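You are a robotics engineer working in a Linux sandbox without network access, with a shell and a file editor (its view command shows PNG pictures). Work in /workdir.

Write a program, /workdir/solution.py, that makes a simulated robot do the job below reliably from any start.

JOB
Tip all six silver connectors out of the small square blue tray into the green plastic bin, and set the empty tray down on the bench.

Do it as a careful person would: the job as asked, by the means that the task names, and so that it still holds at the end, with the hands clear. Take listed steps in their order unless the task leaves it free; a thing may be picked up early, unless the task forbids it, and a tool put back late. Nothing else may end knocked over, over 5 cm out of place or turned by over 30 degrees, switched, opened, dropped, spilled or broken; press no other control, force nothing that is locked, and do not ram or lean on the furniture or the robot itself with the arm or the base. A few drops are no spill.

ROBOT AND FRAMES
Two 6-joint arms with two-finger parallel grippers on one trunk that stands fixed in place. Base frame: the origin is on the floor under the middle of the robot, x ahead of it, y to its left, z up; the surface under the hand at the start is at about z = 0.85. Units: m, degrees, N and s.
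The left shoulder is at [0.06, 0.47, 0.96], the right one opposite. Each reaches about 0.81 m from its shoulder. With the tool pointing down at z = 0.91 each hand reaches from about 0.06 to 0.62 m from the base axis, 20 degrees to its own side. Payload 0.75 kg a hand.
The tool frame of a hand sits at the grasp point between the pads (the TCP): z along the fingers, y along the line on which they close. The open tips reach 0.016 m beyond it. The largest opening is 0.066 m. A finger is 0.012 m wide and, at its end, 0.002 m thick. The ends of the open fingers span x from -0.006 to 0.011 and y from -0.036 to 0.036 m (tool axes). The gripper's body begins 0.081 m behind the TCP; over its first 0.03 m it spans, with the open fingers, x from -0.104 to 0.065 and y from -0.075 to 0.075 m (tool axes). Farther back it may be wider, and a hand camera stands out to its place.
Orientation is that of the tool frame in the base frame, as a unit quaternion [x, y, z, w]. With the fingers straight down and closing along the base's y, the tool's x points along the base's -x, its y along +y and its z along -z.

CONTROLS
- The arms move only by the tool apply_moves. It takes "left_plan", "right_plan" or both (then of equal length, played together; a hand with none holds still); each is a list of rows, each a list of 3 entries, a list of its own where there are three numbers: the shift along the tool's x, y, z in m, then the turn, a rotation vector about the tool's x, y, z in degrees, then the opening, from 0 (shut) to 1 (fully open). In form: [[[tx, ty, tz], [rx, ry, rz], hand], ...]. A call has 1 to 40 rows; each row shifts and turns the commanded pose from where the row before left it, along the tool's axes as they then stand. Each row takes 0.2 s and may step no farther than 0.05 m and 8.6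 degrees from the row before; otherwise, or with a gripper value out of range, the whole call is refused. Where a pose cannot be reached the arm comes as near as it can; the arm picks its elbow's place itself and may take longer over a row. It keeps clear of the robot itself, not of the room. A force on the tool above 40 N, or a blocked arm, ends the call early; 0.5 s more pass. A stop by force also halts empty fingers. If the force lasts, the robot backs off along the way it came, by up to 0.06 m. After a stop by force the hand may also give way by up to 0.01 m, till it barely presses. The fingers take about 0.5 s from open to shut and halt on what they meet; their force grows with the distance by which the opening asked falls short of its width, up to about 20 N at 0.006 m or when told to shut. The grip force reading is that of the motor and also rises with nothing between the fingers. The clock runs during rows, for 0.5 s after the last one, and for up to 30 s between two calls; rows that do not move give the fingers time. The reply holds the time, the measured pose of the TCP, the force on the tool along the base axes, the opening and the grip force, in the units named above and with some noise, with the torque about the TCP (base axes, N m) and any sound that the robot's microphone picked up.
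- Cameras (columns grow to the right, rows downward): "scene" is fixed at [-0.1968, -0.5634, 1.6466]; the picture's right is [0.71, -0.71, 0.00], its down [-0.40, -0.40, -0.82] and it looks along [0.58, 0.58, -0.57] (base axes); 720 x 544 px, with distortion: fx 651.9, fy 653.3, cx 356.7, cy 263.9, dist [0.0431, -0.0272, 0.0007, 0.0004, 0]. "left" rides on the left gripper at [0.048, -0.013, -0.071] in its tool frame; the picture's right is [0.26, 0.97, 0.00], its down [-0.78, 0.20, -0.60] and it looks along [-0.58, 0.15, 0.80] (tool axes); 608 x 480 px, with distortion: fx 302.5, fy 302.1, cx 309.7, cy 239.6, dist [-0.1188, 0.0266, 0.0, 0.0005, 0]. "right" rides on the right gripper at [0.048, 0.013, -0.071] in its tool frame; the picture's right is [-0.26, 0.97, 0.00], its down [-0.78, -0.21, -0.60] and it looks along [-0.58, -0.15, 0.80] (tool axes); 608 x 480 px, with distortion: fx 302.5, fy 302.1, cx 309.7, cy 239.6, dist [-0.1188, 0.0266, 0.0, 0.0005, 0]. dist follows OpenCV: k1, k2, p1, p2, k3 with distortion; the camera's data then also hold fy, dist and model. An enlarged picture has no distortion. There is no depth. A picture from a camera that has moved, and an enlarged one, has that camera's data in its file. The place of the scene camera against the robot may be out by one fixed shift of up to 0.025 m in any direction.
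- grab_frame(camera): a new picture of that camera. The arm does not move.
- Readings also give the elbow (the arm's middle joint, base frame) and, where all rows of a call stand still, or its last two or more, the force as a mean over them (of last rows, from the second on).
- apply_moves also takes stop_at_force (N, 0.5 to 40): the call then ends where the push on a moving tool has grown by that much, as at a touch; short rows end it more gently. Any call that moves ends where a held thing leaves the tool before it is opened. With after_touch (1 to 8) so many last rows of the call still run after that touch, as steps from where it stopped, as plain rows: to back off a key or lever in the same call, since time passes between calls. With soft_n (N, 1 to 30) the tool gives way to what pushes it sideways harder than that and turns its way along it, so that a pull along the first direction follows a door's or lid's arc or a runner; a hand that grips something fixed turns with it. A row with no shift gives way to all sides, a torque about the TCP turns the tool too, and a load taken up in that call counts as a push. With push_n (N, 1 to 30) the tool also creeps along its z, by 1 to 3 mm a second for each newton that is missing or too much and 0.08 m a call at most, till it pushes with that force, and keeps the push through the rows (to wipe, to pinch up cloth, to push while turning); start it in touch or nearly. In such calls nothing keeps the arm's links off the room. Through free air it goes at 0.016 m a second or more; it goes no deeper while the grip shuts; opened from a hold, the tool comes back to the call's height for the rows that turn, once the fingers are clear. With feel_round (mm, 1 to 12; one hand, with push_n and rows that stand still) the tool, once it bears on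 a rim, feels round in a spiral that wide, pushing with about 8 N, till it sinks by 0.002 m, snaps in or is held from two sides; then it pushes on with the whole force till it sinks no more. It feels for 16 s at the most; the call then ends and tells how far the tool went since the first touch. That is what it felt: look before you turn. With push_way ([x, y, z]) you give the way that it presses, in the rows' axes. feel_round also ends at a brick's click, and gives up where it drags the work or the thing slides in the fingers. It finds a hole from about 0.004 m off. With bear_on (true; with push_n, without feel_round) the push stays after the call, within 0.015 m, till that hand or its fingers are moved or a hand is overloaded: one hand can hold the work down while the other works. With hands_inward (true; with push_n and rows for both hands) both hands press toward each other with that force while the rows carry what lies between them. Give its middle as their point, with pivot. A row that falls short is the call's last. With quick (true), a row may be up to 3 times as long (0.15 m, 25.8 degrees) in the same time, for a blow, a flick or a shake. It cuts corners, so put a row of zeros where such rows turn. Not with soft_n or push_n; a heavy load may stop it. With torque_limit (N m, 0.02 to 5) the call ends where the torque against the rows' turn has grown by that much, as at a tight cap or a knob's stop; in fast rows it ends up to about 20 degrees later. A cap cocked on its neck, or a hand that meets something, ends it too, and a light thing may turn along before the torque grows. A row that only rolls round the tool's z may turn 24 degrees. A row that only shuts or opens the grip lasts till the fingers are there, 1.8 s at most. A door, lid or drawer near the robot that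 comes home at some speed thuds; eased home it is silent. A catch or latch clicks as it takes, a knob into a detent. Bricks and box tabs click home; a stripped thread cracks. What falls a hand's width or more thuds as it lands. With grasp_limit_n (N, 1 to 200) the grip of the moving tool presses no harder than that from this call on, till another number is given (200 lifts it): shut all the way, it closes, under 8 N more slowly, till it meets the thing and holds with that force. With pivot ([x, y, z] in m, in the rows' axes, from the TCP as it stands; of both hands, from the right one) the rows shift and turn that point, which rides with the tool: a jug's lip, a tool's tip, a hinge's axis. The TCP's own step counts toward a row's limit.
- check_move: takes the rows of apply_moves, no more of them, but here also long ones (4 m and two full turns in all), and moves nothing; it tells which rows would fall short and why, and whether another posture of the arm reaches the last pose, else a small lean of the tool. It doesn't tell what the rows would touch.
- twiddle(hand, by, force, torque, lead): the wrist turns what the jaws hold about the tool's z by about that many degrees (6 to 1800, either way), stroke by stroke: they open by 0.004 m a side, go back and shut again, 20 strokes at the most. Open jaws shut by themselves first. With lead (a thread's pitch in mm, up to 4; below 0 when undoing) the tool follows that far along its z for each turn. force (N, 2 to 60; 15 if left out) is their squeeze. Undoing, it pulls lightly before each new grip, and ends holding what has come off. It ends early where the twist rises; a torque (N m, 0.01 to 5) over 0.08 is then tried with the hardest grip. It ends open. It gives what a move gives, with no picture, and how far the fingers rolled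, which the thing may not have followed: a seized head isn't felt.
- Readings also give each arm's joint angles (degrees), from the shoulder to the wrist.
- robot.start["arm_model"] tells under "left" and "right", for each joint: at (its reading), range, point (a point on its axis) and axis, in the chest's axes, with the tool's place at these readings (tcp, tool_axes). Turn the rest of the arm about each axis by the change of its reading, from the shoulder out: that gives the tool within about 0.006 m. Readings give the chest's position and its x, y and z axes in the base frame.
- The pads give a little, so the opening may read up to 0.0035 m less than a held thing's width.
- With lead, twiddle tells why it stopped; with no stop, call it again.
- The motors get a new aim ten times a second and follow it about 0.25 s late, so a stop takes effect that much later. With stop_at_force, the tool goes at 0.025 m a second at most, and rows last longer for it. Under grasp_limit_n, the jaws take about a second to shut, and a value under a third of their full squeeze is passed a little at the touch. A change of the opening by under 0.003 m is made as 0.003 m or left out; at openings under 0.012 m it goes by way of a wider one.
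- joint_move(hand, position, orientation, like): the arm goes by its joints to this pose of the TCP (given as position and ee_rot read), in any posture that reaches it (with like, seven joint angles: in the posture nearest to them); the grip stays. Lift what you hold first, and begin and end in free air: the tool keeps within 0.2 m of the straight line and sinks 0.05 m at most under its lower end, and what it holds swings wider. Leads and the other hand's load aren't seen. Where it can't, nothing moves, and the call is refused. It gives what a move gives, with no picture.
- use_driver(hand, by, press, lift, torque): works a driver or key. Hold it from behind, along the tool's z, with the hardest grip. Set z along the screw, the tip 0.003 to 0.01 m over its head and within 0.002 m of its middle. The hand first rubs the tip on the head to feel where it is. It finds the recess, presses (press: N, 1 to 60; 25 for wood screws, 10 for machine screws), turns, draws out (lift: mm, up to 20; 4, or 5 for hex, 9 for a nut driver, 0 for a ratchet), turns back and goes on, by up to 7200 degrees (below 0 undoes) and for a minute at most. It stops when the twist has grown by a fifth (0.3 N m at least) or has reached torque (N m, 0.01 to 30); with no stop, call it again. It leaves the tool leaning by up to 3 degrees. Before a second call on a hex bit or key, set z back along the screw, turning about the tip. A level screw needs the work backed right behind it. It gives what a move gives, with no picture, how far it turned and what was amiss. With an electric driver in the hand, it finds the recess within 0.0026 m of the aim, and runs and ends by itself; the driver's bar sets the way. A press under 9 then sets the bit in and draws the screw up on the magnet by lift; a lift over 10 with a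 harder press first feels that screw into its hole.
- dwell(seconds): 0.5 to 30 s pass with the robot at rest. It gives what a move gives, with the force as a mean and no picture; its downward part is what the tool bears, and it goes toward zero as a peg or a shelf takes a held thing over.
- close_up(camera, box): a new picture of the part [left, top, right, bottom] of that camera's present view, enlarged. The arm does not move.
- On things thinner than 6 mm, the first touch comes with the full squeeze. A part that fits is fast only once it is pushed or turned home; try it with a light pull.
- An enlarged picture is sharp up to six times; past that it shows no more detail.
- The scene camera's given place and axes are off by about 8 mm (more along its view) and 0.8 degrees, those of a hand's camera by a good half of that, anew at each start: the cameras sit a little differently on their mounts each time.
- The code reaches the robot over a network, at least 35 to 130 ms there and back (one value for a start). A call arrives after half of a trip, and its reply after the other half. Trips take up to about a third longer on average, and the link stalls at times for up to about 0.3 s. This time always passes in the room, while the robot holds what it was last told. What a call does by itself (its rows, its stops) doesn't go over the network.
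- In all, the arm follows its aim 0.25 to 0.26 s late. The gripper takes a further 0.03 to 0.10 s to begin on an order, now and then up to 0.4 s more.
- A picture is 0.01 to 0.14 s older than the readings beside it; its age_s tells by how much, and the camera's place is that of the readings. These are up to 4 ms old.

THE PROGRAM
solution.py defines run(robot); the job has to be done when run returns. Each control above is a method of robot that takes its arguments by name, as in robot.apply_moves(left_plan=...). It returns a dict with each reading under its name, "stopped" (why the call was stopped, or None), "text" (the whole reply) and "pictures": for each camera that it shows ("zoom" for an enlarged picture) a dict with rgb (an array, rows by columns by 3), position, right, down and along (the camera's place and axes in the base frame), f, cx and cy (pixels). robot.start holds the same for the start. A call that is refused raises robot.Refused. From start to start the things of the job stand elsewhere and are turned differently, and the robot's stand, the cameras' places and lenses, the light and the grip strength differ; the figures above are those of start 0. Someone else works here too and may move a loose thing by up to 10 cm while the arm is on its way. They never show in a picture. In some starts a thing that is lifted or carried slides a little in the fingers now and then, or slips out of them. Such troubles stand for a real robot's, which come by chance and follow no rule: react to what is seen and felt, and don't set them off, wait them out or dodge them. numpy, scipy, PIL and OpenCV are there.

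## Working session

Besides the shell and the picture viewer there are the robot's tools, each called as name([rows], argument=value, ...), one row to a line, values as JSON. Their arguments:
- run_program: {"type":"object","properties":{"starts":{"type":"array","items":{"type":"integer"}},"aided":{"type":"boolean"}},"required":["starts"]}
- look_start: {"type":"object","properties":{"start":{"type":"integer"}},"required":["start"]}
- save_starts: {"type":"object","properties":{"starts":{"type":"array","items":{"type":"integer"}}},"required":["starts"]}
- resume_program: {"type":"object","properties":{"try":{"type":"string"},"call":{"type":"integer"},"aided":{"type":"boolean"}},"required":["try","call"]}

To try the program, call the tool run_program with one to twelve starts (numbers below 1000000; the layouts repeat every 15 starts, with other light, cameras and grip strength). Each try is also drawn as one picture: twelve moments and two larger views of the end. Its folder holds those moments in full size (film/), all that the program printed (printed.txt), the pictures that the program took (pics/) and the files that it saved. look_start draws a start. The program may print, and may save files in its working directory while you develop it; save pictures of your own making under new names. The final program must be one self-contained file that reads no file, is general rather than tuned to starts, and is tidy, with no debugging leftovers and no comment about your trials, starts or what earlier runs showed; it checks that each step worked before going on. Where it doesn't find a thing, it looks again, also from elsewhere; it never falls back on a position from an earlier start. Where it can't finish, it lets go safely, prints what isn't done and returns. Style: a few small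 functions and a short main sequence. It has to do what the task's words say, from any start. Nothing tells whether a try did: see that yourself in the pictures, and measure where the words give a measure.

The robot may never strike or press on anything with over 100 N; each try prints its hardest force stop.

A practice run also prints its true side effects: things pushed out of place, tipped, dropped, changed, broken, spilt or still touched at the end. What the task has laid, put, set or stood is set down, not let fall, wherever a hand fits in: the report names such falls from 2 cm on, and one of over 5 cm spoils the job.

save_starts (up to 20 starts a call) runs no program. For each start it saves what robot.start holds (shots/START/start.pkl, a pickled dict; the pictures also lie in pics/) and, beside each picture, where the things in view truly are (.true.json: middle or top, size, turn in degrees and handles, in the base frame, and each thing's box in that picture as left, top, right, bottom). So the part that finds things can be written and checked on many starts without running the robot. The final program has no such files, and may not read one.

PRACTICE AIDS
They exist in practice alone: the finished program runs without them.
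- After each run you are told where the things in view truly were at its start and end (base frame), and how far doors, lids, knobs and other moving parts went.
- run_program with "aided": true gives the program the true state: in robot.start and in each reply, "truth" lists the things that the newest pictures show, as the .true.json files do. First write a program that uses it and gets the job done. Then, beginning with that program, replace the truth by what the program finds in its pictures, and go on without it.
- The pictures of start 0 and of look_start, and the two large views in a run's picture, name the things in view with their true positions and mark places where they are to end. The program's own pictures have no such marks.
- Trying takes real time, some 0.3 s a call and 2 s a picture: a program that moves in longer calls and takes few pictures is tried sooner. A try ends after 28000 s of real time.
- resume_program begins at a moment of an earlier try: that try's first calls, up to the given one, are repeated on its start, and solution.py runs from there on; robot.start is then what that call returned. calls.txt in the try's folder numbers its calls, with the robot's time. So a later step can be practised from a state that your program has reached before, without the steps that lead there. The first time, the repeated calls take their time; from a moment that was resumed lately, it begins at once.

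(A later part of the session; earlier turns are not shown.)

run_program(starts=[105,106,107,108,109,110,111,112])

```text
start 105: the program ran to its end; ended at 66 s after 40 calls; force stops 0; side effects: none; picture: runs/029_start105/film.png
truly, at the start (base frame, m): screws tray middle [0.35, -0.1, 0.858], turned -180.0 degrees; returns bin middle [0.295, 0.132, 0.905], turned -40.0 degrees; camera connector middle [0.375, -0.078, 0.867], turned -180.0 degrees; camera connector middle [0.35, -0.078, 0.867], turned -180.0 degrees; camera connector middle [0.325, -0.078, 0.867], turned -180.0 degrees; camera connector middle [0.375, -0.122, 0.867], turned -180.0 degrees; camera connector middle [0.35, -0.122, 0.867], turned -180.0 degrees; camera connector middle [0.325, -0.122, 0.867], turned -180.0 degrees; charger box middle [0.515, 0.445, 0.91], turned -86.0 degrees; solid state drive box middle [0.507, -0.405, 0.861], turned 0.0 degrees; hub box middle [0.515, -0.565, 0.865], turned -90.0 degrees; mouse box middle [0.52, 0.595, 0.875], turned 0.0 degrees; battery box middle [0.515, 0.335, 0.877], turned -96.0 degrees; scan station power switch middle [0.593, -0.415, 0.892], turned to 50.0 degrees (shut 0.0, open 50.0); label printer power switch middle [0.636, 0.497, 0.901], turned to 50.0 degrees (shut 0.0, open 50.0); stock terminal 0 key middle [0.631, -0.559, 0.883], slid to -0.0 (shut 0.0, open 0.004)
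truly, at the end (base frame, m): screws tray middle [0.352, -0.097, 0.858], turned -180.0 degrees; returns bin middle [0.295, 0.132, 0.905], turned -41.0 degrees; camera connector middle [0.239, 0.129, 0.86], turned -104.0 degrees; camera connector middle [0.338, 0.125, 0.86], turned 94.0 degrees; camera connector middle [0.267, 0.077, 0.86], turned -69.0 degrees; camera connector middle [0.368, 0.161, 0.86], turned 136.0 degrees; camera connector middle [0.231, 0.144, 0.86], turned -108.0 degrees; camera connector middle [0.214, 0.108, 0.86], turned 70.0 degrees; charger box middle [0.515, 0.445, 0.91], turned -86.0 degrees; solid state drive box middle [0.507, -0.405, 0.861], turned 0.0 degrees; hub box middle [0.515, -0.565, 0.865], turned -90.0 degrees; battery box middle [0.515, 0.335, 0.877], turned -96.0 degrees; mouse box middle [0.52, 0.595, 0.875], turned 0.0 degrees; scan station power switch middle [0.593, -0.415, 0.892], turned to 50.0 degrees (shut 0.0, open 50.0); label printer power switch middle [0.636, 0.497, 0.901], turned to 50.0 degrees (shut 0.0, open 50.0); stock terminal 0 key middle [0.631, -0.559, 0.883], slid to -0.0 (shut 0.0, open 0.004)
truly, parts that move: scan station power switch turns from 0 (shut) to 50 (open) degrees: 50 at the start, 50 to 50 on the way, 50 at the end; label printer power switch turns from 0 (shut) to 50 (open) degrees: 50 at the start, 50 to 50 on the way, 50 at the end; stock terminal 0 key slides from 0 (shut) to 4 (open) mm: -0 at the start, -0 to -0 on the way, -0 at the end; parcel scale power switch turns from 0 (shut) to 50 (open) degrees: 50 at the start, 50 to 50 on the way, 50 at the end; stock terminal 1 key slides from 0 (shut) to 4 (open) mm: -0 at the start, -0 to -0 on the way, -0 at the end; order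 carton first long flap turns from 0 (shut) to 105 (open) degrees: 100.6 at the start, 100.6 to 100.6 on the way, 100.6 at the end; order carton second end flap turns from 0 (shut) to 105 (open) degrees: 109.5 at the start, 109.5 to 109.5 on the way, 109.5 at the end; parcel scale tare key slides from 0 (shut) to 4 (open) mm: -0 at the start, -0 to -0 on the way, -0 at the end
Done

start 106: the program ran to its end; ended at 67 s after 40 calls; force stops 0; side effects: none; picture: runs/029_start106/film.png
truly, at the start (base frame, m): screws tray middle [0.35, -0.05, 0.858], turned -180.0 degrees; returns bin middle [0.293, 0.222, 0.905], turned 144.0 degrees; camera connector middle [0.375, -0.028, 0.867], turned -180.0 degrees; camera connector middle [0.35, -0.028, 0.867], turned -180.0 degrees; camera connector middle [0.325, -0.028, 0.867], turned -180.0 degrees; camera connector middle [0.375, -0.072, 0.867], turned -180.0 degrees; camera connector middle [0.35, -0.072, 0.867], turned -180.0 degrees; camera connector middle [0.325, -0.072, 0.867], turned -180.0 degrees; hub box middle [0.515, -0.515, 0.865], turned -90.0 degrees; solid state drive box middle [0.507, -0.355, 0.861], turned 0.0 degrees; scan station power switch middle [0.593, -0.365, 0.892], turned to 50.0 degrees (shut 0.0, open 50.0); adapter box middle [0.515, 0.075, 0.899], turned 0.0 degrees; memory stick box middle [0.508, 0.275, 0.858], turned 0.0 degrees; stock terminal 0 key middle [0.631, -0.509, 0.883], slid to -0.0 (shut 0.0, open 0.004); order carton first long flap middle [0.637, 0.06, 1.007], turned to 100.6 degrees (shut 0.0, open 105.0); hand scanner scan key middle [0.592, -0.654, 0.883], slid to -0.0 (shut 0.0, open 0.004)
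truly, at the end (base frame, m): screws tray middle [0.353, -0.048, 0.858], turned -180.0 degrees; returns bin middle [0.293, 0.221, 0.905], turned 144.0 degrees; camera connector middle [0.35, 0.186, 0.86], turned 3.0 degrees; camera connector middle [0.323, 0.205, 0.86], turned -49.0 degrees; camera connector middle [0.332, 0.187, 0.86], turned -26.0 degrees; camera connector middle [0.233, 0.193, 0.86], turned 135.0 degrees; camera connector middle [0.226, 0.239, 0.86], turned -28.0 degrees; camera connector middle [0.281, 0.189, 0.86], turned 23.0 degrees; hub box middle [0.515, -0.515, 0.865], turned -90.0 degrees; solid state drive box middle [0.507, -0.355, 0.861], turned 0.0 degrees; scan station power switch middle [0.593, -0.365, 0.892], turned to 50.0 degrees (shut 0.0, open 50.0); adapter box middle [0.515, 0.075, 0.899], turned 0.0 degrees; stock terminal 0 key middle [0.631, -0.509, 0.883], slid to -0.0 (shut 0.0, open 0.004); memory stick box middle [0.508, 0.275, 0.858], turned 0.0 degrees; order carton first long flap middle [0.637, 0.06, 1.007], turned to 100.6 degrees (shut 0.0, open 105.0); hand scanner scan key middle [0.592, -0.654, 0.883], slid to -0.0 (shut 0.0, open 0.004)
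truly, parts that move: scan station power switch turns from 0 (shut) to 50 (open) degrees: 50 at the start, 50 to 50 on the way, 50 at the end; stock terminal 0 key slides from 0 (shut) to 4 (open) mm: -0 at the start, -0 to -0 on the way, -0 at the end; order carton first long flap turns from 0 (shut) to 105 (open) degrees: 100.6 at the start, 100.6 to 100.6 on the way, 100.6 at the end; hand scanner scan key slides from 0 (shut) to 4 (open) mm: -0 at the start, -0 to -0 on the way, -0 at the end; stock terminal 1 key slides from 0 (shut) to 4 (open) mm: -0 at the start, -0 to -0 on the way, -0 at the end; stock terminal 2 key slides from 0 (shut) to 4 (open) mm: -0 at the start, -0 to -0 on the way, -0 at the end; stock terminal 3 key slides from 0 (shut) to 4 (open) mm: -0 at the start, -0 to -0 on the way, -0 at the end; order carton second end flap turns from 0 (shut) to 105 (open) degrees: 109.5 at the start, 109.5 to 109.5 on the way, 109.5 at the end
Done

start 107: the program ran to its end; ended at 76 s after 46 calls; force stops 0; side effects: none; picture: runs/029_start107/film.png
truly, at the start (base frame, m): screws tray middle [0.4, -0.15, 0.858], turned -180.0 degrees; returns bin middle [0.39, 0.14, 0.905], turned -20.0 degrees; camera connector middle [0.425, -0.128, 0.867], turned -180.0 degrees; camera connector middle [0.4, -0.128, 0.867], turned -180.0 degrees; camera connector middle [0.375, -0.128, 0.867], turned -180.0 degrees; camera connector middle [0.425, -0.172, 0.867], turned -180.0 degrees; camera connector middle [0.4, -0.172, 0.867], turned -180.0 degrees; camera connector middle [0.375, -0.172, 0.867], turned -180.0 degrees; charger box middle [0.565, 0.395, 0.91], turned -86.0 degrees; solid state drive box middle [0.557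, -0.455, 0.861], turned 0.0 degrees; mouse box middle [0.57, 0.545, 0.875], turned 0.0 degrees; hub box middle [0.565, -0.615, 0.865], turned -90.0 degrees; battery box middle [0.565, 0.285, 0.877], turned -96.0 degrees; scan station power switch middle [0.643, -0.465, 0.892], turned to 50.0 degrees (shut 0.0, open 50.0)
truly, at the end (base frame, m): screws tray middle [0.4, -0.147, 0.858], turned -179.0 degrees; returns bin middle [0.39, 0.14, 0.905], turned -20.0 degrees; camera connector middle [0.345, 0.155, 0.867], turned 88.0 degrees; camera connector middle [0.412, 0.058, 0.86], turned -51.0 degrees; camera connector middle [0.419, 0.129, 0.867], turned -119.0 degrees; camera connector middle [0.428, 0.197, 0.86], turned 155.0 degrees; camera connector middle [0.338, 0.104, 0.86], turned 82.0 degrees; camera connector middle [0.389, 0.079, 0.86], turned 90.0 degrees; charger box middle [0.565, 0.395, 0.91], turned -86.0 degrees; solid state drive box middle [0.557, -0.455, 0.861], turned 0.0 degrees; mouse box middle [0.57, 0.545, 0.875], turned 0.0 degrees; hub box middle [0.565, -0.615, 0.865], turned -90.0 degrees; battery box middle [0.565, 0.285, 0.877], turned -96.0 degrees; scan station power switch middle [0.643, -0.465, 0.892], turned to 50.0 degrees (shut 0.0, open 50.0)
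truly, parts that move: scan station power switch turns from 0 (shut) to 50 (open) degrees: 50 at the start, 50 to 50 on the way, 50 at the end; parcel scale power switch turns from 0 (shut) to 50 (open) degrees: 50 at the start, 50 to 50 on the way, 50 at the end; parcel scale tare key slides from 0 (shut) to 4 (open) mm: -0 at the start, -0 to -0 on the way, -0 at the end; stock terminal 1 key slides from 0 (shut) to 4 (open) mm: -0 at the start, -0 to -0 on the way, -0 at the end; stock terminal 4 key slides from 0 (shut) to 4 (open) mm: -0 at the start, -0 to -0 on the way, -0 at the end; stock terminal 0 key slides from 0 (shut) to 4 (open) mm: -0 at the start, -0 to -0 on the way, -0 at the end; stock terminal 2 key slides from 0 (shut) to 4 (open) mm: -0 at the start, -0 to -0 on the way, -0 at the end; stock terminal 5 key slides from 0 (shut) to 4 (open) mm: -0 at the start, -0 to -0 on the way, -0 at the end
Done

start 108: the program ran to its end; ended at 73 s after 46 calls; force stops 0; side effects: none; picture: runs/029_start108/film.png
truly, at the start (base frame, m): screws tray middle [0.4, -0.05, 0.858], turned -180.0 degrees; returns bin middle [0.398, 0.166, 0.905], turned 179.0 degrees; camera connector middle [0.425, -0.028, 0.867], turned -180.0 degrees; camera connector middle [0.4, -0.028, 0.867], turned -180.0 degrees; camera connector middle [0.375, -0.028, 0.867], turned -180.0 degrees; camera connector middle [0.425, -0.072, 0.867], turned -180.0 degrees; camera connector middle [0.4, -0.072, 0.867], turned -180.0 degrees; camera connector middle [0.375, -0.072, 0.867], turned -180.0 degrees; charger box middle [0.565, 0.495, 0.91], turned -86.0 degrees; battery box middle [0.565, 0.385, 0.877], turned -96.0 degrees; hub box middle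 [0.565, -0.515, 0.865], turned -90.0 degrees; solid state drive box middle [0.557, -0.355, 0.861], turned 0.0 degrees; mouse box middle [0.57, 0.645, 0.875], turned 0.0 degrees; packed stamp middle [0.535, -0.715, 0.883], turned -90.0 degrees; memory stick box middle [0.558, 0.275, 0.858], turned 0.0 degrees; scan station power switch middle [0.643, -0.365, 0.892], turned to 50.0 degrees (shut 0.0, open 50.0)
truly, at the end (base frame, m): screws tray middle [0.402, -0.047, 0.858], turned -180.0 degrees; returns bin middle [0.397, 0.166, 0.905], turned 179.0 degrees; camera connector middle [0.451, 0.187, 0.86], turned 111.0 degrees; camera connector middle [0.45, 0.145, 0.86], turned 77.0 degrees; camera connector middle [0.361, 0.142, 0.86], turned -31.0 degrees; camera connector middle [0.428, 0.223, 0.86], turned 14.0 degrees; camera connector middle [0.468, 0.086, 0.86], turned -177.0 degrees; camera connector middle [0.348, 0.111, 0.86], turned 100.0 degrees; charger box middle [0.565, 0.495, 0.91], turned -86.0 degrees; hub box middle [0.565, -0.515, 0.865], turned -90.0 degrees; battery box middle [0.565, 0.385, 0.877], turned -96.0 degrees; solid state drive box middle [0.557, -0.355, 0.861], turned 0.0 degrees; packed stamp middle [0.535, -0.715, 0.883], turned -90.0 degrees; memory stick box middle [0.558, 0.275, 0.858], turned 0.0 degrees; scan station power switch middle [0.643, -0.365, 0.892], turned to 50.0 degrees (shut 0.0, open 50.0)
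truly, parts that move: scan station power switch turns from 0 (shut) to 50 (open) degrees: 50 at the start, 50 to 50 on the way, 50 at the end; order carton first long flap turns from 0 (shut) to 105 (open) degrees: 100.6 at the start, 100.6 to 100.6 on the way, 100.6 at the end; parcel scale tare key slides from 0 (shut) to 4 (open) mm: -0 at the start, -0 to -0 on the way, -0 at the end; stock terminal 1 key slides from 0 (shut) to 4 (open) mm: -0 at the start, -0 to -0 on the way, -0 at the end; stock terminal 0 key slides from 0 (shut) to 4 (open) mm: -0 at the start, -0 to -0 on the way, -0 at the end; stock terminal 4 key slides from 0 (shut) to 4 (open) mm: -0 at the start, -0 to -0 on the way, -0 at the end; stock terminal 2 key slides from 0 (shut) to 4 (open) mm: -0 at the start, -0 to -0 on the way, -0 at the end; order carton second end flap turns from 0 (shut) to 105 (open) degrees: 109.5 at the start, 109.5 to 109.5 on the way, 109.5 at the end
Done

start 109: the program ran to its end; ended at 68 s after 40 calls; force stops 0; side effects: none; picture: runs/029_start109/film.png
truly, at the start (base frame, m): screws tray middle [0.55, -0.25, 0.858], turned -180.0 degrees; returns bin middle [0.483, 0.092, 0.905], turned 89.0 degrees; camera connector middle [0.575, -0.228, 0.867], turned -180.0 degrees; camera connector middle [0.55, -0.228, 0.867], turned -180.0 degrees; camera connector middle [0.525, -0.228, 0.867], turned -180.0 degrees; camera connector middle [0.575, -0.272, 0.867], turned -180.0 degrees; camera connector middle [0.55, -0.272, 0.867], turned -180.0 degrees; camera connector middle [0.525, -0.272, 0.867], turned -180.0 degrees
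truly, at the end (base frame, m): screws tray middle [0.552, -0.249, 0.858], turned -179.0 degrees; returns bin middle [0.483, 0.092, 0.905], turned 89.0 degrees; camera connector middle [0.485, 0.12, 0.86], turned -106.0 degrees; camera connector middle [0.555, 0.07, 0.86], turned -46.0 degrees; camera connector middle [0.46, 0.058, 0.86], turned -23.0 degrees; camera connector middle [0.534, 0.077, 0.86], turned -81.0 degrees; camera connector middle [0.478, 0.099, 0.86], turned -26.0 degrees; camera connector middle [0.407, 0.041, 0.86], turned 28.0 degrees
truly, parts that move: order carton first long flap turns from 0 (shut) to 105 (open) degrees: 100.6 at the start, 100.6 to 100.6 on the way, 100.6 at the end; order carton second end flap turns from 0 (shut) to 105 (open) degrees: 109.5 at the start, 109.5 to 109.5 on the way, 109.5 at the end; scan station power switch turns from 0 (shut) to 50 (open) degrees: 50 at the start, 50 to 50 on the way, 50 at the end; parcel scale power switch turns from 0 (shut) to 50 (open) degrees: 50 at the start, 50 to 50 on the way, 50 at the end; parcel scale tare key slides from 0 (shut) to 4 (open) mm: -0 at the start, -0 to -0 on the way, -0 at the end; order carton first end flap turns from 0 (shut) to 105 (open) degrees: 109.6 at the start, 109.6 to 109.6 on the way, 109.6 at the end
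Done

start 110: the program ran to its end; ended at 64 s after 40 calls; force stops 0; side effects: none; picture: runs/029_start110/film.png
truly, at the start (base frame, m): screws tray middle [0.4, -0.1, 0.858], turned -180.0 degrees; returns bin middle [0.362, 0.12, 0.905], turned 7.0 degrees; camera connector middle [0.425, -0.078, 0.867], turned -180.0 degrees; camera connector middle [0.4, -0.078, 0.867], turned -180.0 degrees; camera connector middle [0.375, -0.078, 0.867], turned -180.0 degrees; camera connector middle [0.425, -0.122, 0.867], turned -180.0 degrees; camera connector middle [0.4, -0.122, 0.867], turned -180.0 degrees; camera connector middle [0.375, -0.122, 0.867], turned -180.0 degrees; charger box middle [0.565, 0.445, 0.91], turned -86.0 degrees; solid state drive box middle [0.557, -0.405, 0.861], turned 0.0 degrees; hub box middle [0.565, -0.565, 0.865], turned -90.0 degrees; battery box middle [0.565, 0.335, 0.877], turned -96.0 degrees; mouse box middle [0.57, 0.595, 0.875], turned 0.0 degrees; scan station power switch middle [0.643, -0.415, 0.892], turned to 50.0 degrees (shut 0.0, open 50.0)
truly, at the end (base frame, m): screws tray middle [0.405, -0.097, 0.858], turned -180.0 degrees; returns bin middle [0.362, 0.12, 0.905], turned 7.0 degrees; camera connector middle [0.341, 0.112, 0.86], turned -69.0 degrees; camera connector middle [0.401, 0.043, 0.86], turned -28.0 degrees; camera connector middle [0.37, 0.031, 0.86], turned -83.0 degrees; camera connector middle [0.409, 0.067, 0.86], turned 12.0 degrees; camera connector middle [0.317, 0.101, 0.86], turned -102.0 degrees; camera connector middle [0.292, 0.099, 0.86], turned -167.0 degrees; charger box middle [0.565, 0.445, 0.91], turned -86.0 degrees; solid state drive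 box middle [0.557, -0.405, 0.861], turned 0.0 degrees; hub box middle [0.565, -0.565, 0.865], turned -90.0 degrees; battery box middle [0.565, 0.335, 0.877], turned -96.0 degrees; mouse box middle [0.57, 0.595, 0.875], turned 0.0 degrees; scan station power switch middle [0.643, -0.415, 0.892], turned to 50.0 degrees (shut 0.0, open 50.0)
truly, parts that move: scan station power switch turns from 0 (shut) to 50 (open) degrees: 50 at the start, 50 to 50 on the way, 50 at the end; order carton first long flap turns from 0 (shut) to 105 (open) degrees: 100.6 at the start, 100.6 to 100.6 on the way, 100.6 at the end; order carton second end flap turns from 0 (shut) to 105 (open) degrees: 109.5 at the start, 109.5 to 109.5 on the way, 109.5 at the end; parcel scale power switch turns from 0 (shut) to 50 (open) degrees: 50 at the start, 50 to 50 on the way, 50 at the end; parcel scale tare key slides from 0 (shut) to 4 (open) mm: -0 at the start, -0 to -0 on the way, -0 at the end; order carton first end flap turns from 0 (shut) to 105 (open) degrees: 109.6 at the start, 109.6 to 109.6 on the way, 109.6 at the end
Done

start 111: the program ran to its end; ended at 72 s after 46 calls; force stops 0; side effects: none; picture: runs/029_start111/film.png
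truly, at the start (base frame, m): screws tray middle [0.35, -0.15, 0.858], turned -180.0 degrees; returns bin middle [0.328, 0.168, 0.905], turned -34.0 degrees; camera connector middle [0.375, -0.128, 0.867], turned -180.0 degrees; camera connector middle [0.35, -0.128, 0.867], turned -180.0 degrees; camera connector middle [0.325, -0.128, 0.867], turned -180.0 degrees; camera connector middle [0.375, -0.172, 0.867], turned -180.0 degrees; camera connector middle [0.35, -0.172, 0.867], turned -180.0 degrees; camera connector middle [0.325, -0.172, 0.867], turned -180.0 degrees; charger box middle [0.515, 0.395, 0.91], turned -86.0 degrees; solid state drive box middle [0.507, -0.455, 0.861], turned 0.0 degrees; mouse box middle [0.52, 0.545, 0.875], turned 0.0 degrees; hub box middle [0.515, -0.615, 0.865], turned -90.0 degrees; scan station power switch middle [0.593, -0.465, 0.892], turned to 50.0 degrees (shut 0.0, open 50.0); battery box middle [0.515, 0.285, 0.877], turned -96.0 degrees; label printer power switch middle [0.636, 0.447, 0.901], turned to 50.0 degrees (shut 0.0, open 50.0); label printer return key middle [0.62, 0.57, 0.886], slid to -0.0 (shut 0.0, open 0.004)
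truly, at the end (base frame, m): screws tray middle [0.351, -0.147, 0.858], turned -179.0 degrees; returns bin middle [0.328, 0.168, 0.905], turned -34.0 degrees; camera connector middle [0.342, 0.156, 0.86], turned -88.0 degrees; camera connector middle [0.298, 0.138, 0.86], turned -13.0 degrees; camera connector middle [0.329, 0.077, 0.86], turned 74.0 degrees; camera connector middle [0.373, 0.237, 0.86], turned 17.0 degrees; camera connector middle [0.279, 0.195, 0.86], turned 168.0 degrees; camera connector middle [0.351, 0.132, 0.86], turned 74.0 degrees; charger box middle [0.515, 0.395, 0.91], turned -86.0 degrees; solid state drive box middle [0.507, -0.455, 0.861], turned 0.0 degrees; mouse box middle [0.52, 0.545, 0.875], turned 0.0 degrees; hub box middle [0.515, -0.615, 0.865], turned -90.0 degrees; scan station power switch middle [0.593, -0.465, 0.892], turned to 50.0 degrees (shut 0.0, open 50.0); battery box middle [0.515, 0.285, 0.877], turned -96.0 degrees; memory box middle [0.5, -0.225, 0.859], turned -90.0 degrees; stock terminal 0 key middle [0.631, -0.609, 0.883], slid to -0.0 (shut 0.0, open 0.004)
truly, parts that move: scan station power switch turns from 0 (shut) to 50 (open) degrees: 50 at the start, 50 to 50 on the way, 50 at the end; label printer power switch turns from 0 (shut) to 50 (open) degrees: 50 at the start, 50 to 50 on the way, 50 at the end; label printer return key slides from 0 (shut) to 4 (open) mm: -0 at the start, -0 to -0 on the way, -0 at the end; parcel scale tare key slides from 0 (shut) to 4 (open) mm: -0 at the start, -0 to -0 on the way, -0 at the end; stock terminal 1 key slides from 0 (shut) to 4 (open) mm: -0 at the start, -0 to -0 on the way, -0 at the end; stock terminal 0 key slides from 0 (shut) to 4 (open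) mm: -0 at the start, -0 to -0 on the way, -0 at the end; stock terminal 4 key slides from 0 (shut) to 4 (open) mm: -0 at the start, -0 to -0 on the way, -0 at the end; stock terminal 2 key slides from 0 (shut) to 4 (open) mm: -0 at the start, -0 to -0 on the way, -0 at the end
Done

start 112: the program ran to its end; ended at 66 s after 40 calls; force stops 0; side effects: none; picture: runs/029_start112/film.png
truly, at the start (base frame, m): screws tray middle [0.45, -0.15, 0.858], turned -180.0 degrees; returns bin middle [0.394, 0.077, 0.905], turned 109.0 degrees; camera connector middle [0.475, -0.128, 0.867], turned -180.0 degrees; camera connector middle [0.45, -0.128, 0.867], turned -180.0 degrees; camera connector middle [0.425, -0.128, 0.867], turned -180.0 degrees; camera connector middle [0.475, -0.172, 0.867], turned -180.0 degrees; camera connector middle [0.45, -0.172, 0.867], turned -180.0 degrees; camera connector middle [0.425, -0.172, 0.867], turned -180.0 degrees; charger box middle [0.615, 0.395, 0.91], turned -86.0 degrees; solid state drive box middle [0.607, -0.455, 0.861], turned 0.0 degrees; mouse box middle [0.62, 0.545, 0.875], turned 0.0 degrees
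truly, at the end (base frame, m): screws tray middle [0.451, -0.15, 0.858], turned -179.0 degrees; returns bin middle [0.394, 0.077, 0.905], turned 109.0 degrees; camera connector middle [0.418, 0.144, 0.86], turned -36.0 degrees; camera connector middle [0.415, 0.064, 0.86], turned 136.0 degrees; camera connector middle [0.409, 0.038, 0.86], turned -21.0 degrees; camera connector middle [0.436, 0.077, 0.86], turned 30.0 degrees; camera connector middle [0.458, 0.12, 0.86], turned 122.0 degrees; camera connector middle [0.37, 0.031, 0.86], turned 67.0 degrees; charger box middle [0.615, 0.395, 0.91], turned -86.0 degrees; solid state drive box middle [0.607, -0.455, 0.861], turned 0.0 degrees
truly, parts that move: order carton first long flap turns from 0 (shut) to 105 (open) degrees: 100.6 at the start, 100.6 to 100.6 on the way, 100.6 at the end; scan station power switch turns from 0 (shut) to 50 (open) degrees: 50 at the start, 50 to 50 on the way, 50 at the end; order carton second end flap turns from 0 (shut) to 105 (open) degrees: 109.5 at the start, 109.5 to 109.5 on the way, 109.5 at the end; parcel scale power switch turns from 0 (shut) to 50 (open) degrees: 50 at the start, 50 to 50 on the way, 50 at the end; parcel scale tare key slides from 0 (shut) to 4 (open) mm: -0 at the start, -0 to -0 on the way, -0 at the end; order carton first end flap turns from 0 (shut) to 105 (open) degrees: 109.6 at the start, 109.6 to 109.6 on the way, 109.6 at the end
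Done
```

View /workdir/runs/029_start109/film.png

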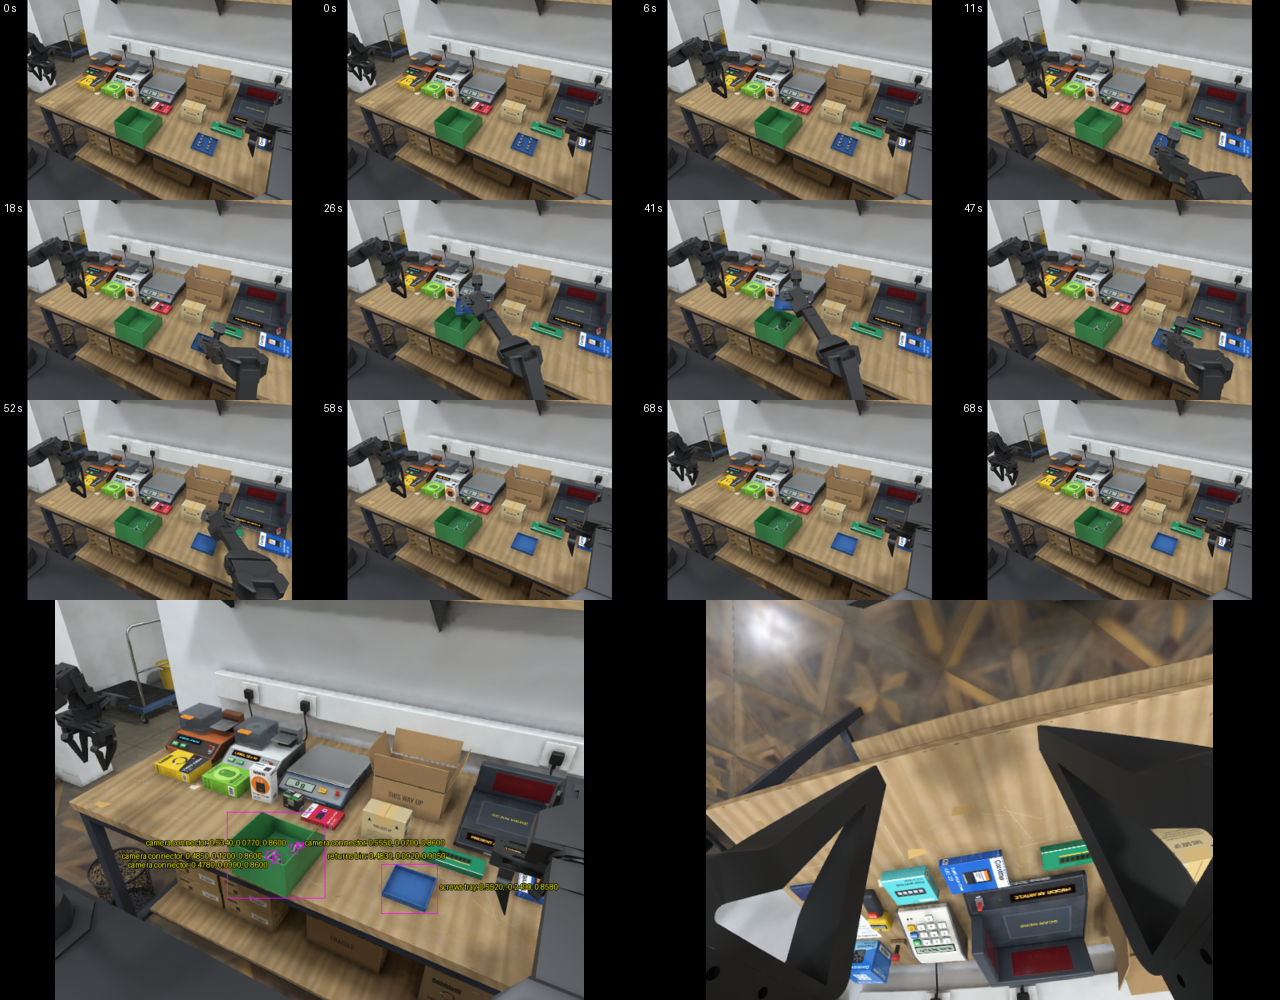

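run_program(starts=[113,114,115,116,117,118,119])

```text
start 113: the program ran to its end; ended at 69 s after 40 calls; force stops 0; side effects: none; picture: runs/030_start113/film.png
truly, at the start (base frame, m): screws tray middle [0.45, -0.15, 0.858], turned -180.0 degrees; returns bin middle [0.436, 0.057, 0.905], turned -103.0 degrees; camera connector middle [0.475, -0.128, 0.867], turned -180.0 degrees; camera connector middle [0.45, -0.128, 0.867], turned -180.0 degrees; camera connector middle [0.425, -0.128, 0.867], turned -180.0 degrees; camera connector middle [0.475, -0.172, 0.867], turned -180.0 degrees; camera connector middle [0.45, -0.172, 0.867], turned -180.0 degrees; camera connector middle [0.425, -0.172, 0.867], turned -180.0 degrees; charger box middle [0.615, 0.395, 0.91], turned -86.0 degrees; solid state drive box middle [0.607, -0.455, 0.861], turned 0.0 degrees; mouse box middle [0.62, 0.545, 0.875], turned 0.0 degrees
truly, at the end (base frame, m): screws tray middle [0.454, -0.152, 0.858], turned 179.0 degrees; returns bin middle [0.435, 0.057, 0.905], turned -103.0 degrees; camera connector middle [0.43, 0.087, 0.867], turned -82.0 degrees; camera connector middle [0.479, -0.011, 0.86], turned 60.0 degrees; camera connector middle [0.462, -0.019, 0.86], turned 47.0 degrees; camera connector middle [0.477, 0.043, 0.86], turned -139.0 degrees; camera connector middle [0.402, 0.029, 0.86], turned -175.0 degrees; camera connector middle [0.516, 0.061, 0.86], turned 163.0 degrees; charger box middle [0.615, 0.395, 0.91], turned -86.0 degrees; solid state drive box middle [0.607, -0.455, 0.861], turned 0.0 degrees; mouse box middle [0.62, 0.545, 0.875], turned 0.0 degrees; hub box middle [0.615, -0.615, 0.865], turned -90.0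 degrees
truly, parts that move: order carton first long flap turns from 0 (shut) to 105 (open) degrees: 100.6 at the start, 100.6 to 100.6 on the way, 100.6 at the end; scan station power switch turns from 0 (shut) to 50 (open) degrees: 50 at the start, 50 to 50 on the way, 50 at the end; order carton second end flap turns from 0 (shut) to 105 (open) degrees: 109.5 at the start, 109.5 to 109.5 on the way, 109.5 at the end; parcel scale power switch turns from 0 (shut) to 50 (open) degrees: 50 at the start, 50 to 50 on the way, 50 at the end; parcel scale tare key slides from 0 (shut) to 4 (open) mm: -0 at the start, -0 to -0 on the way, -0 at the end; order carton first end flap turns from 0 (shut) to 105 (open) degrees: 109.6 at the start, 109.6 to 109.6 on the way, 109.6 at the end
Done

start 114: the program ran to its end; ended at 66 s after 40 calls; force stops 0; side effects: none; picture: runs/030_start114/film.png
truly, at the start (base frame, m): screws tray middle [0.4, -0.1, 0.858], turned -180.0 degrees; returns bin middle [0.377, 0.141, 0.905], turned -7.0 degrees; camera connector middle [0.425, -0.078, 0.867], turned -180.0 degrees; camera connector middle [0.4, -0.078, 0.867], turned -180.0 degrees; camera connector middle [0.375, -0.078, 0.867], turned -180.0 degrees; camera connector middle [0.425, -0.122, 0.867], turned -180.0 degrees; camera connector middle [0.4, -0.122, 0.867], turned -180.0 degrees; camera connector middle [0.375, -0.122, 0.867], turned -180.0 degrees; charger box middle [0.565, 0.445, 0.91], turned -86.0 degrees; solid state drive box middle [0.557, -0.405, 0.861], turned 0.0 degrees; hub box middle [0.565, -0.565, 0.865], turned -90.0 degrees; battery box middle [0.565, 0.335, 0.877], turned -96.0 degrees; mouse box middle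 [0.57, 0.595, 0.875], turned 0.0 degrees; scan station power switch middle [0.643, -0.415, 0.892], turned to 50.0 degrees (shut 0.0, open 50.0)
truly, at the end (base frame, m): screws tray middle [0.401, -0.095, 0.858], turned -179.0 degrees; returns bin middle [0.377, 0.141, 0.905], turned -7.0 degrees; camera connector middle [0.447, 0.197, 0.86], turned 25.0 degrees; camera connector middle [0.419, 0.105, 0.86], turned 116.0 degrees; camera connector middle [0.319, 0.152, 0.86], turned 79.0 degrees; camera connector middle [0.401, 0.111, 0.86], turned -72.0 degrees; camera connector middle [0.354, 0.087, 0.86], turned 6.0 degrees; camera connector middle [0.387, 0.081, 0.86], turned 123.0 degrees; charger box middle [0.565, 0.445, 0.91], turned -86.0 degrees; solid state drive box middle [0.557, -0.405, 0.861], turned 0.0 degrees; hub box middle [0.565, -0.565, 0.865], turned -90.0 degrees; battery box middle [0.565, 0.335, 0.877], turned -96.0 degrees; mouse box middle [0.57, 0.595, 0.875], turned 0.0 degrees; scan station power switch middle [0.643, -0.415, 0.892], turned to 50.0 degrees (shut 0.0, open 50.0)
truly, parts that move: scan station power switch turns from 0 (shut) to 50 (open) degrees: 50 at the start, 50 to 50 on the way, 50 at the end; parcel scale power switch turns from 0 (shut) to 50 (open) degrees: 50 at the start, 50 to 50 on the way, 50 at the end; order carton first long flap turns from 0 (shut) to 105 (open) degrees: 100.6 at the start, 100.6 to 100.6 on the way, 100.6 at the end; parcel scale tare key slides from 0 (shut) to 4 (open) mm: -0 at the start, -0 to -0 on the way, -0 at the end; order carton second end flap turns from 0 (shut) to 105 (open) degrees: 109.5 at the start, 109.5 to 109.5 on the way, 109.5 at the end; order carton first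 end flap turns from 0 (shut) to 105 (open) degrees: 109.6 at the start, 109.6 to 109.6 on the way, 109.6 at the end
Done

start 115: the program ran to its end; ended at 67 s after 40 calls; force stops 0; side effects: none; picture: runs/030_start115/film.png
truly, at the start (base frame, m): screws tray middle [0.4, -0.15, 0.858], turned -180.0 degrees; returns bin middle [0.387, 0.109, 0.905], turned 90.0 degrees; camera connector middle [0.425, -0.128, 0.867], turned -180.0 degrees; camera connector middle [0.4, -0.128, 0.867], turned -180.0 degrees; camera connector middle [0.375, -0.128, 0.867], turned -180.0 degrees; camera connector middle [0.425, -0.172, 0.867], turned -180.0 degrees; camera connector middle [0.4, -0.172, 0.867], turned -180.0 degrees; camera connector middle [0.375, -0.172, 0.867], turned -180.0 degrees; charger box middle [0.565, 0.395, 0.91], turned -86.0 degrees; solid state drive box middle [0.557, -0.455, 0.861], turned 0.0 degrees; mouse box middle [0.57, 0.545, 0.875], turned 0.0 degrees; hub box middle [0.565, -0.615, 0.865], turned -90.0 degrees; battery box middle [0.565, 0.285, 0.877], turned -96.0 degrees; scan station power switch middle [0.643, -0.465, 0.892], turned to 50.0 degrees (shut 0.0, open 50.0)
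truly, at the end (base frame, m): screws tray middle [0.404, -0.145, 0.858], turned -180.0 degrees; returns bin middle [0.386, 0.109, 0.905], turned 90.0 degrees; camera connector middle [0.422, 0.124, 0.867], turned 64.0 degrees; camera connector middle [0.337, 0.126, 0.86], turned 118.0 degrees; camera connector middle [0.441, 0.065, 0.86], turned 89.0 degrees; camera connector middle [0.402, 0.098, 0.86], turned 73.0 degrees; camera connector middle [0.343, 0.099, 0.867], turned 109.0 degrees; camera connector middle [0.366, 0.082, 0.86], turned -158.0 degrees; charger box middle [0.565, 0.395, 0.91], turned -86.0 degrees; solid state drive box middle [0.557, -0.455, 0.861], turned 0.0 degrees; mouse box middle [0.57, 0.545, 0.875], turned 0.0 degrees; hub box middle [0.565, -0.615, 0.865], turned -90.0 degrees; battery box middle [0.565, 0.285, 0.877], turned -96.0 degrees; scan station power switch middle [0.643, -0.465, 0.892], turned to 50.0 degrees (shut 0.0, open 50.0)
truly, parts that move: scan station power switch turns from 0 (shut) to 50 (open) degrees: 50 at the start, 50 to 50 on the way, 50 at the end; order carton first long flap turns from 0 (shut) to 105 (open) degrees: 100.6 at the start, 100.6 to 100.6 on the way, 100.6 at the end; order carton second end flap turns from 0 (shut) to 105 (open) degrees: 109.5 at the start, 109.5 to 109.5 on the way, 109.5 at the end; parcel scale power switch turns from 0 (shut) to 50 (open) degrees: 50 at the start, 50 to 50 on the way, 50 at the end; parcel scale tare key slides from 0 (shut) to 4 (open) mm: -0 at the start, -0 to -0 on the way, -0 at the end; order carton first end flap turns from 0 (shut) to 105 (open) degrees: 109.6 at the start, 109.6 to 109.6 on the way, 109.6 at the end
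Done

start 116: the program ran to its end; ended at 65 s after 40 calls; force stops 0; side effects: none; picture: runs/030_start116/film.png
truly, at the start (base frame, m): screws tray middle [0.4, -0.15, 0.858], turned -180.0 degrees; returns bin middle [0.395, 0.073, 0.905], turned 88.0 degrees; camera connector middle [0.425, -0.128, 0.867], turned -180.0 degrees; camera connector middle [0.4, -0.128, 0.867], turned -180.0 degrees; camera connector middle [0.375, -0.128, 0.867], turned -180.0 degrees; camera connector middle [0.425, -0.172, 0.867], turned -180.0 degrees; camera connector middle [0.4, -0.172, 0.867], turned -180.0 degrees; camera connector middle [0.375, -0.172, 0.867], turned -180.0 degrees; charger box middle [0.565, 0.395, 0.91], turned -86.0 degrees; solid state drive box middle [0.557, -0.455, 0.861], turned 0.0 degrees; mouse box middle [0.57, 0.545, 0.875], turned 0.0 degrees; hub box middle [0.565, -0.615, 0.865], turned -90.0 degrees; battery box middle [0.565, 0.285, 0.877], turned -96.0 degrees; scan station power switch middle [0.643, -0.465, 0.892], turned to 50.0 degrees (shut 0.0, open 50.0)
truly, at the end (base frame, m): screws tray middle [0.404, -0.141, 0.858], turned -179.0 degrees; returns bin middle [0.395, 0.073, 0.905], turned 87.0 degrees; camera connector middle [0.397, 0.109, 0.86], turned 87.0 degrees; camera connector middle [0.444, 0.078, 0.86], turned -129.0 degrees; camera connector middle [0.456, 0.027, 0.86], turned -107.0 degrees; camera connector middle [0.404, 0.132, 0.86], turned 93.0 degrees; camera connector middle [0.371, 0.074, 0.867], turned -101.0 degrees; camera connector middle [0.473, 0.102, 0.86], turned -165.0 degrees; charger box middle [0.565, 0.395, 0.91], turned -86.0 degrees; solid state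 drive box middle [0.557, -0.455, 0.861], turned 0.0 degrees; mouse box middle [0.57, 0.545, 0.875], turned 0.0 degrees; hub box middle [0.565, -0.615, 0.865], turned -90.0 degrees; battery box middle [0.565, 0.285, 0.877], turned -96.0 degrees; scan station power switch middle [0.643, -0.465, 0.892], turned to 50.0 degrees (shut 0.0, open 50.0)
truly, parts that move: scan station power switch turns from 0 (shut) to 50 (open) degrees: 50 at the start, 50 to 50 on the way, 50 at the end; parcel scale power switch turns from 0 (shut) to 50 (open) degrees: 50 at the start, 50 to 50 on the way, 50 at the end; parcel scale tare key slides from 0 (shut) to 4 (open) mm: -0 at the start, -0 to -0 on the way, -0 at the end; order carton first long flap turns from 0 (shut) to 105 (open) degrees: 100.6 at the start, 100.6 to 100.6 on the way, 100.6 at the end; order carton second end flap turns from 0 (shut) to 105 (open) degrees: 109.5 at the start, 109.5 to 109.5 on the way, 109.5 at the end; order carton first end flap turns from 0 (shut) to 105 (open) degrees: 109.6 at the start, 109.6 to 109.6 on the way, 109.6 at the end
Done

start 117: the program ran to its end; ended at 70 s after 40 calls; force stops 0; side effects: none; picture: runs/030_start117/film.png
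truly, at the start (base frame, m): screws tray middle [0.35, -0.1, 0.858], turned -180.0 degrees; returns bin middle [0.289, 0.197, 0.905], turned 12.0 degrees; camera connector middle [0.375, -0.078, 0.867], turned -180.0 degrees; camera connector middle [0.35, -0.078, 0.867], turned -180.0 degrees; camera connector middle [0.325, -0.078, 0.867], turned -180.0 degrees; camera connector middle [0.375, -0.122, 0.867], turned -180.0 degrees; camera connector middle [0.35, -0.122, 0.867], turned -180.0 degrees; camera connector middle [0.325, -0.122, 0.867], turned -180.0 degrees; charger box middle [0.515, 0.445, 0.91], turned -86.0 degrees; solid state drive box middle [0.507, -0.405, 0.861], turned 0.0 degrees; hub box middle [0.515, -0.565, 0.865], turned -90.0 degrees; battery box middle [0.515, 0.335, 0.877], turned -96.0 degrees; mouse box middle [0.52, 0.595, 0.875], turned 0.0 degrees; scan station power switch middle [0.593, -0.415, 0.892], turned to 50.0 degrees (shut 0.0, open 50.0); label printer power switch middle [0.636, 0.497, 0.901], turned to 50.0 degrees (shut 0.0, open 50.0); memory stick box middle [0.508, 0.225, 0.858], turned 0.0 degrees
truly, at the end (base frame, m): screws tray middle [0.351, -0.097, 0.858], turned -179.0 degrees; returns bin middle [0.289, 0.196, 0.905], turned 12.0 degrees; camera connector middle [0.294, 0.226, 0.86], turned -7.0 degrees; camera connector middle [0.355, 0.136, 0.86], turned -18.0 degrees; camera connector middle [0.281, 0.129, 0.86], turned 29.0 degrees; camera connector middle [0.328, 0.184, 0.86], turned -113.0 degrees; camera connector middle [0.277, 0.273, 0.86], turned 117.0 degrees; camera connector middle [0.254, 0.246, 0.86], turned -106.0 degrees; charger box middle [0.515, 0.445, 0.91], turned -86.0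 degrees; solid state drive box middle [0.507, -0.405, 0.861], turned 0.0 degrees; hub box middle [0.515, -0.565, 0.865], turned -90.0 degrees; battery box middle [0.515, 0.335, 0.877], turned -96.0 degrees; mouse box middle [0.52, 0.595, 0.875], turned 0.0 degrees; scan station power switch middle [0.593, -0.415, 0.892], turned to 50.0 degrees (shut 0.0, open 50.0); stock terminal 0 key middle [0.631, -0.559, 0.883], slid to -0.0 (shut 0.0, open 0.004); memory stick box middle [0.508, 0.225, 0.858], turned 0.0 degrees
truly, parts that move: scan station power switch turns from 0 (shut) to 50 (open) degrees: 50 at the start, 50 to 50 on the way, 50 at the end; label printer power switch turns from 0 (shut) to 50 (open) degrees: 50 at the start, 50 to 50 on the way, 50 at the end; stock terminal 0 key slides from 0 (shut) to 4 (open) mm: -0 at the start, -0 to -0 on the way, -0 at the end; stock terminal 1 key slides from 0 (shut) to 4 (open) mm: -0 at the start, -0 to -0 on the way, -0 at the end; order carton first long flap turns from 0 (shut) to 105 (open) degrees: 100.6 at the start, 100.6 to 100.6 on the way, 100.6 at the end; order carton second end flap turns from 0 (shut) to 105 (open) degrees: 109.5 at the start, 109.5 to 109.5 on the way, 109.5 at the end; parcel scale power switch turns from 0 (shut) to 50 (open) degrees: 50 at the start, 50 to 50 on the way, 50 at the end; order carton first end flap turns from 0 (shut) to 105 (open) degrees: 109.6 at the start, 109.6 to 109.6 on the way, 109.6 at the end
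Done

start 118: the program ran to its end; ended at 69 s after 40 calls; force stops 0; side effects: none; picture: runs/030_start118/film.png
truly, at the start (base frame, m): screws tray middle [0.4, -0.1, 0.858], turned -180.0 degrees; returns bin middle [0.335, 0.198, 0.905], turned -170.0 degrees; camera connector middle [0.425, -0.078, 0.867], turned -180.0 degrees; camera connector middle [0.4, -0.078, 0.867], turned -180.0 degrees; camera connector middle [0.375, -0.078, 0.867], turned -180.0 degrees; camera connector middle [0.425, -0.122, 0.867], turned -180.0 degrees; camera connector middle [0.4, -0.122, 0.867], turned -180.0 degrees; camera connector middle [0.375, -0.122, 0.867], turned -180.0 degrees; charger box middle [0.565, 0.445, 0.91], turned -86.0 degrees; solid state drive box middle [0.557, -0.405, 0.861], turned 0.0 degrees; hub box middle [0.565, -0.565, 0.865], turned -90.0 degrees; battery box middle [0.565, 0.335, 0.877], turned -96.0 degrees; mouse box middle [0.57, 0.595, 0.875], turned 0.0 degrees; scan station power switch middle [0.643, -0.415, 0.892], turned to 50.0 degrees (shut 0.0, open 50.0)
truly, at the end (base frame, m): screws tray middle [0.404, -0.098, 0.858], turned -180.0 degrees; returns bin middle [0.335, 0.198, 0.905], turned -170.0 degrees; camera connector middle [0.371, 0.262, 0.86], turned 179.0 degrees; camera connector middle [0.399, 0.177, 0.86], turned -23.0 degrees; camera connector middle [0.336, 0.136, 0.86], turned -109.0 degrees; camera connector middle [0.272, 0.268, 0.867], turned -148.0 degrees; camera connector middle [0.261, 0.231, 0.86], turned 123.0 degrees; camera connector middle [0.322, 0.128, 0.86], turned 56.0 degrees; charger box middle [0.565, 0.445, 0.91], turned -86.0 degrees; solid state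 drive box middle [0.557, -0.405, 0.861], turned 0.0 degrees; hub box middle [0.565, -0.565, 0.865], turned -90.0 degrees; battery box middle [0.565, 0.335, 0.877], turned -96.0 degrees; mouse box middle [0.57, 0.595, 0.875], turned 0.0 degrees; scan station power switch middle [0.643, -0.415, 0.892], turned to 50.0 degrees (shut 0.0, open 50.0)
truly, parts that move: scan station power switch turns from 0 (shut) to 50 (open) degrees: 50 at the start, 50 to 50 on the way, 50 at the end; order carton first long flap turns from 0 (shut) to 105 (open) degrees: 100.6 at the start, 100.6 to 100.6 on the way, 100.6 at the end; order carton second end flap turns from 0 (shut) to 105 (open) degrees: 109.5 at the start, 109.5 to 109.5 on the way, 109.5 at the end; parcel scale power switch turns from 0 (shut) to 50 (open) degrees: 50 at the start, 50 to 50 on the way, 50 at the end; parcel scale tare key slides from 0 (shut) to 4 (open) mm: -0 at the start, -0 to -0 on the way, -0 at the end; order carton first end flap turns from 0 (shut) to 105 (open) degrees: 109.6 at the start, 109.6 to 109.6 on the way, 109.6 at the end
Done

start 119: the program ran to its end; ended at 84 s after 55 calls; force stops 0; side effects: none; picture: runs/030_start119/film.png
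truly, at the start (base frame, m): screws tray middle [0.45, -0.1, 0.858], turned -180.0 degrees; returns bin middle [0.429, 0.093, 0.905], turned 114.0 degrees; camera connector middle [0.475, -0.078, 0.867], turned -180.0 degrees; camera connector middle [0.45, -0.078, 0.867], turned -180.0 degrees; camera connector middle [0.425, -0.078, 0.867], turned -180.0 degrees; camera connector middle [0.475, -0.122, 0.867], turned -180.0 degrees; camera connector middle [0.45, -0.122, 0.867], turned -180.0 degrees; camera connector middle [0.425, -0.122, 0.867], turned -180.0 degrees; charger box middle [0.615, 0.445, 0.91], turned -86.0 degrees; solid state drive box middle [0.607, -0.405, 0.861], turned 0.0 degrees; hub box middle [0.615, -0.565, 0.865], turned -90.0 degrees; battery box middle [0.615, 0.335, 0.877], turned -96.0 degrees; mouse box middle [0.62, 0.595, 0.875], turned 0.0 degrees
truly, at the end (base frame, m): screws tray middle [0.458, -0.112, 0.858], turned 180.0 degrees; returns bin middle [0.429, 0.093, 0.905], turned 114.0 degrees; camera connector middle [0.453, 0.151, 0.86], turned -98.0 degrees; camera connector middle [0.358, 0.105, 0.86], turned -115.0 degrees; camera connector middle [0.437, 0.083, 0.86], turned -71.0 degrees; camera connector middle [0.484, 0.081, 0.86], turned -35.0 degrees; camera connector middle [0.425, 0.064, 0.86], turned 69.0 degrees; camera connector middle [0.456, 0.051, 0.86], turned 110.0 degrees; charger box middle [0.615, 0.445, 0.91], turned -86.0 degrees; solid state drive box middle [0.607, -0.405, 0.861], turned 0.0 degrees; battery box middle [0.615, 0.335, 0.877], turned -96.0 degrees; hub box middle [0.615, -0.565, 0.865], turned -90.0 degrees; mouse box middle [0.62, 0.595, 0.875], turned 0.0 degrees
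truly, parts that move: order carton first long flap turns from 0 (shut) to 105 (open) degrees: 100.6 at the start, 100.6 to 100.6 on the way, 100.6 at the end; parcel scale tare key slides from 0 (shut) to 4 (open) mm: -0 at the start, -0 to -0 on the way, -0 at the end; order carton second end flap turns from 0 (shut) to 105 (open) degrees: 109.5 at the start, 109.5 to 109.5 on the way, 109.5 at the end; scan station power switch turns from 0 (shut) to 50 (open) degrees: 50 at the start, 50 to 50 on the way, 50 at the end; parcel scale power switch turns from 0 (shut) to 50 (open) degrees: 50 at the start, 50 to 50 on the way, 50 at the end
Trying again: stopped in row 6 (right hand): the held thing left the tool; the commanded pose is now the measured one
Done
```

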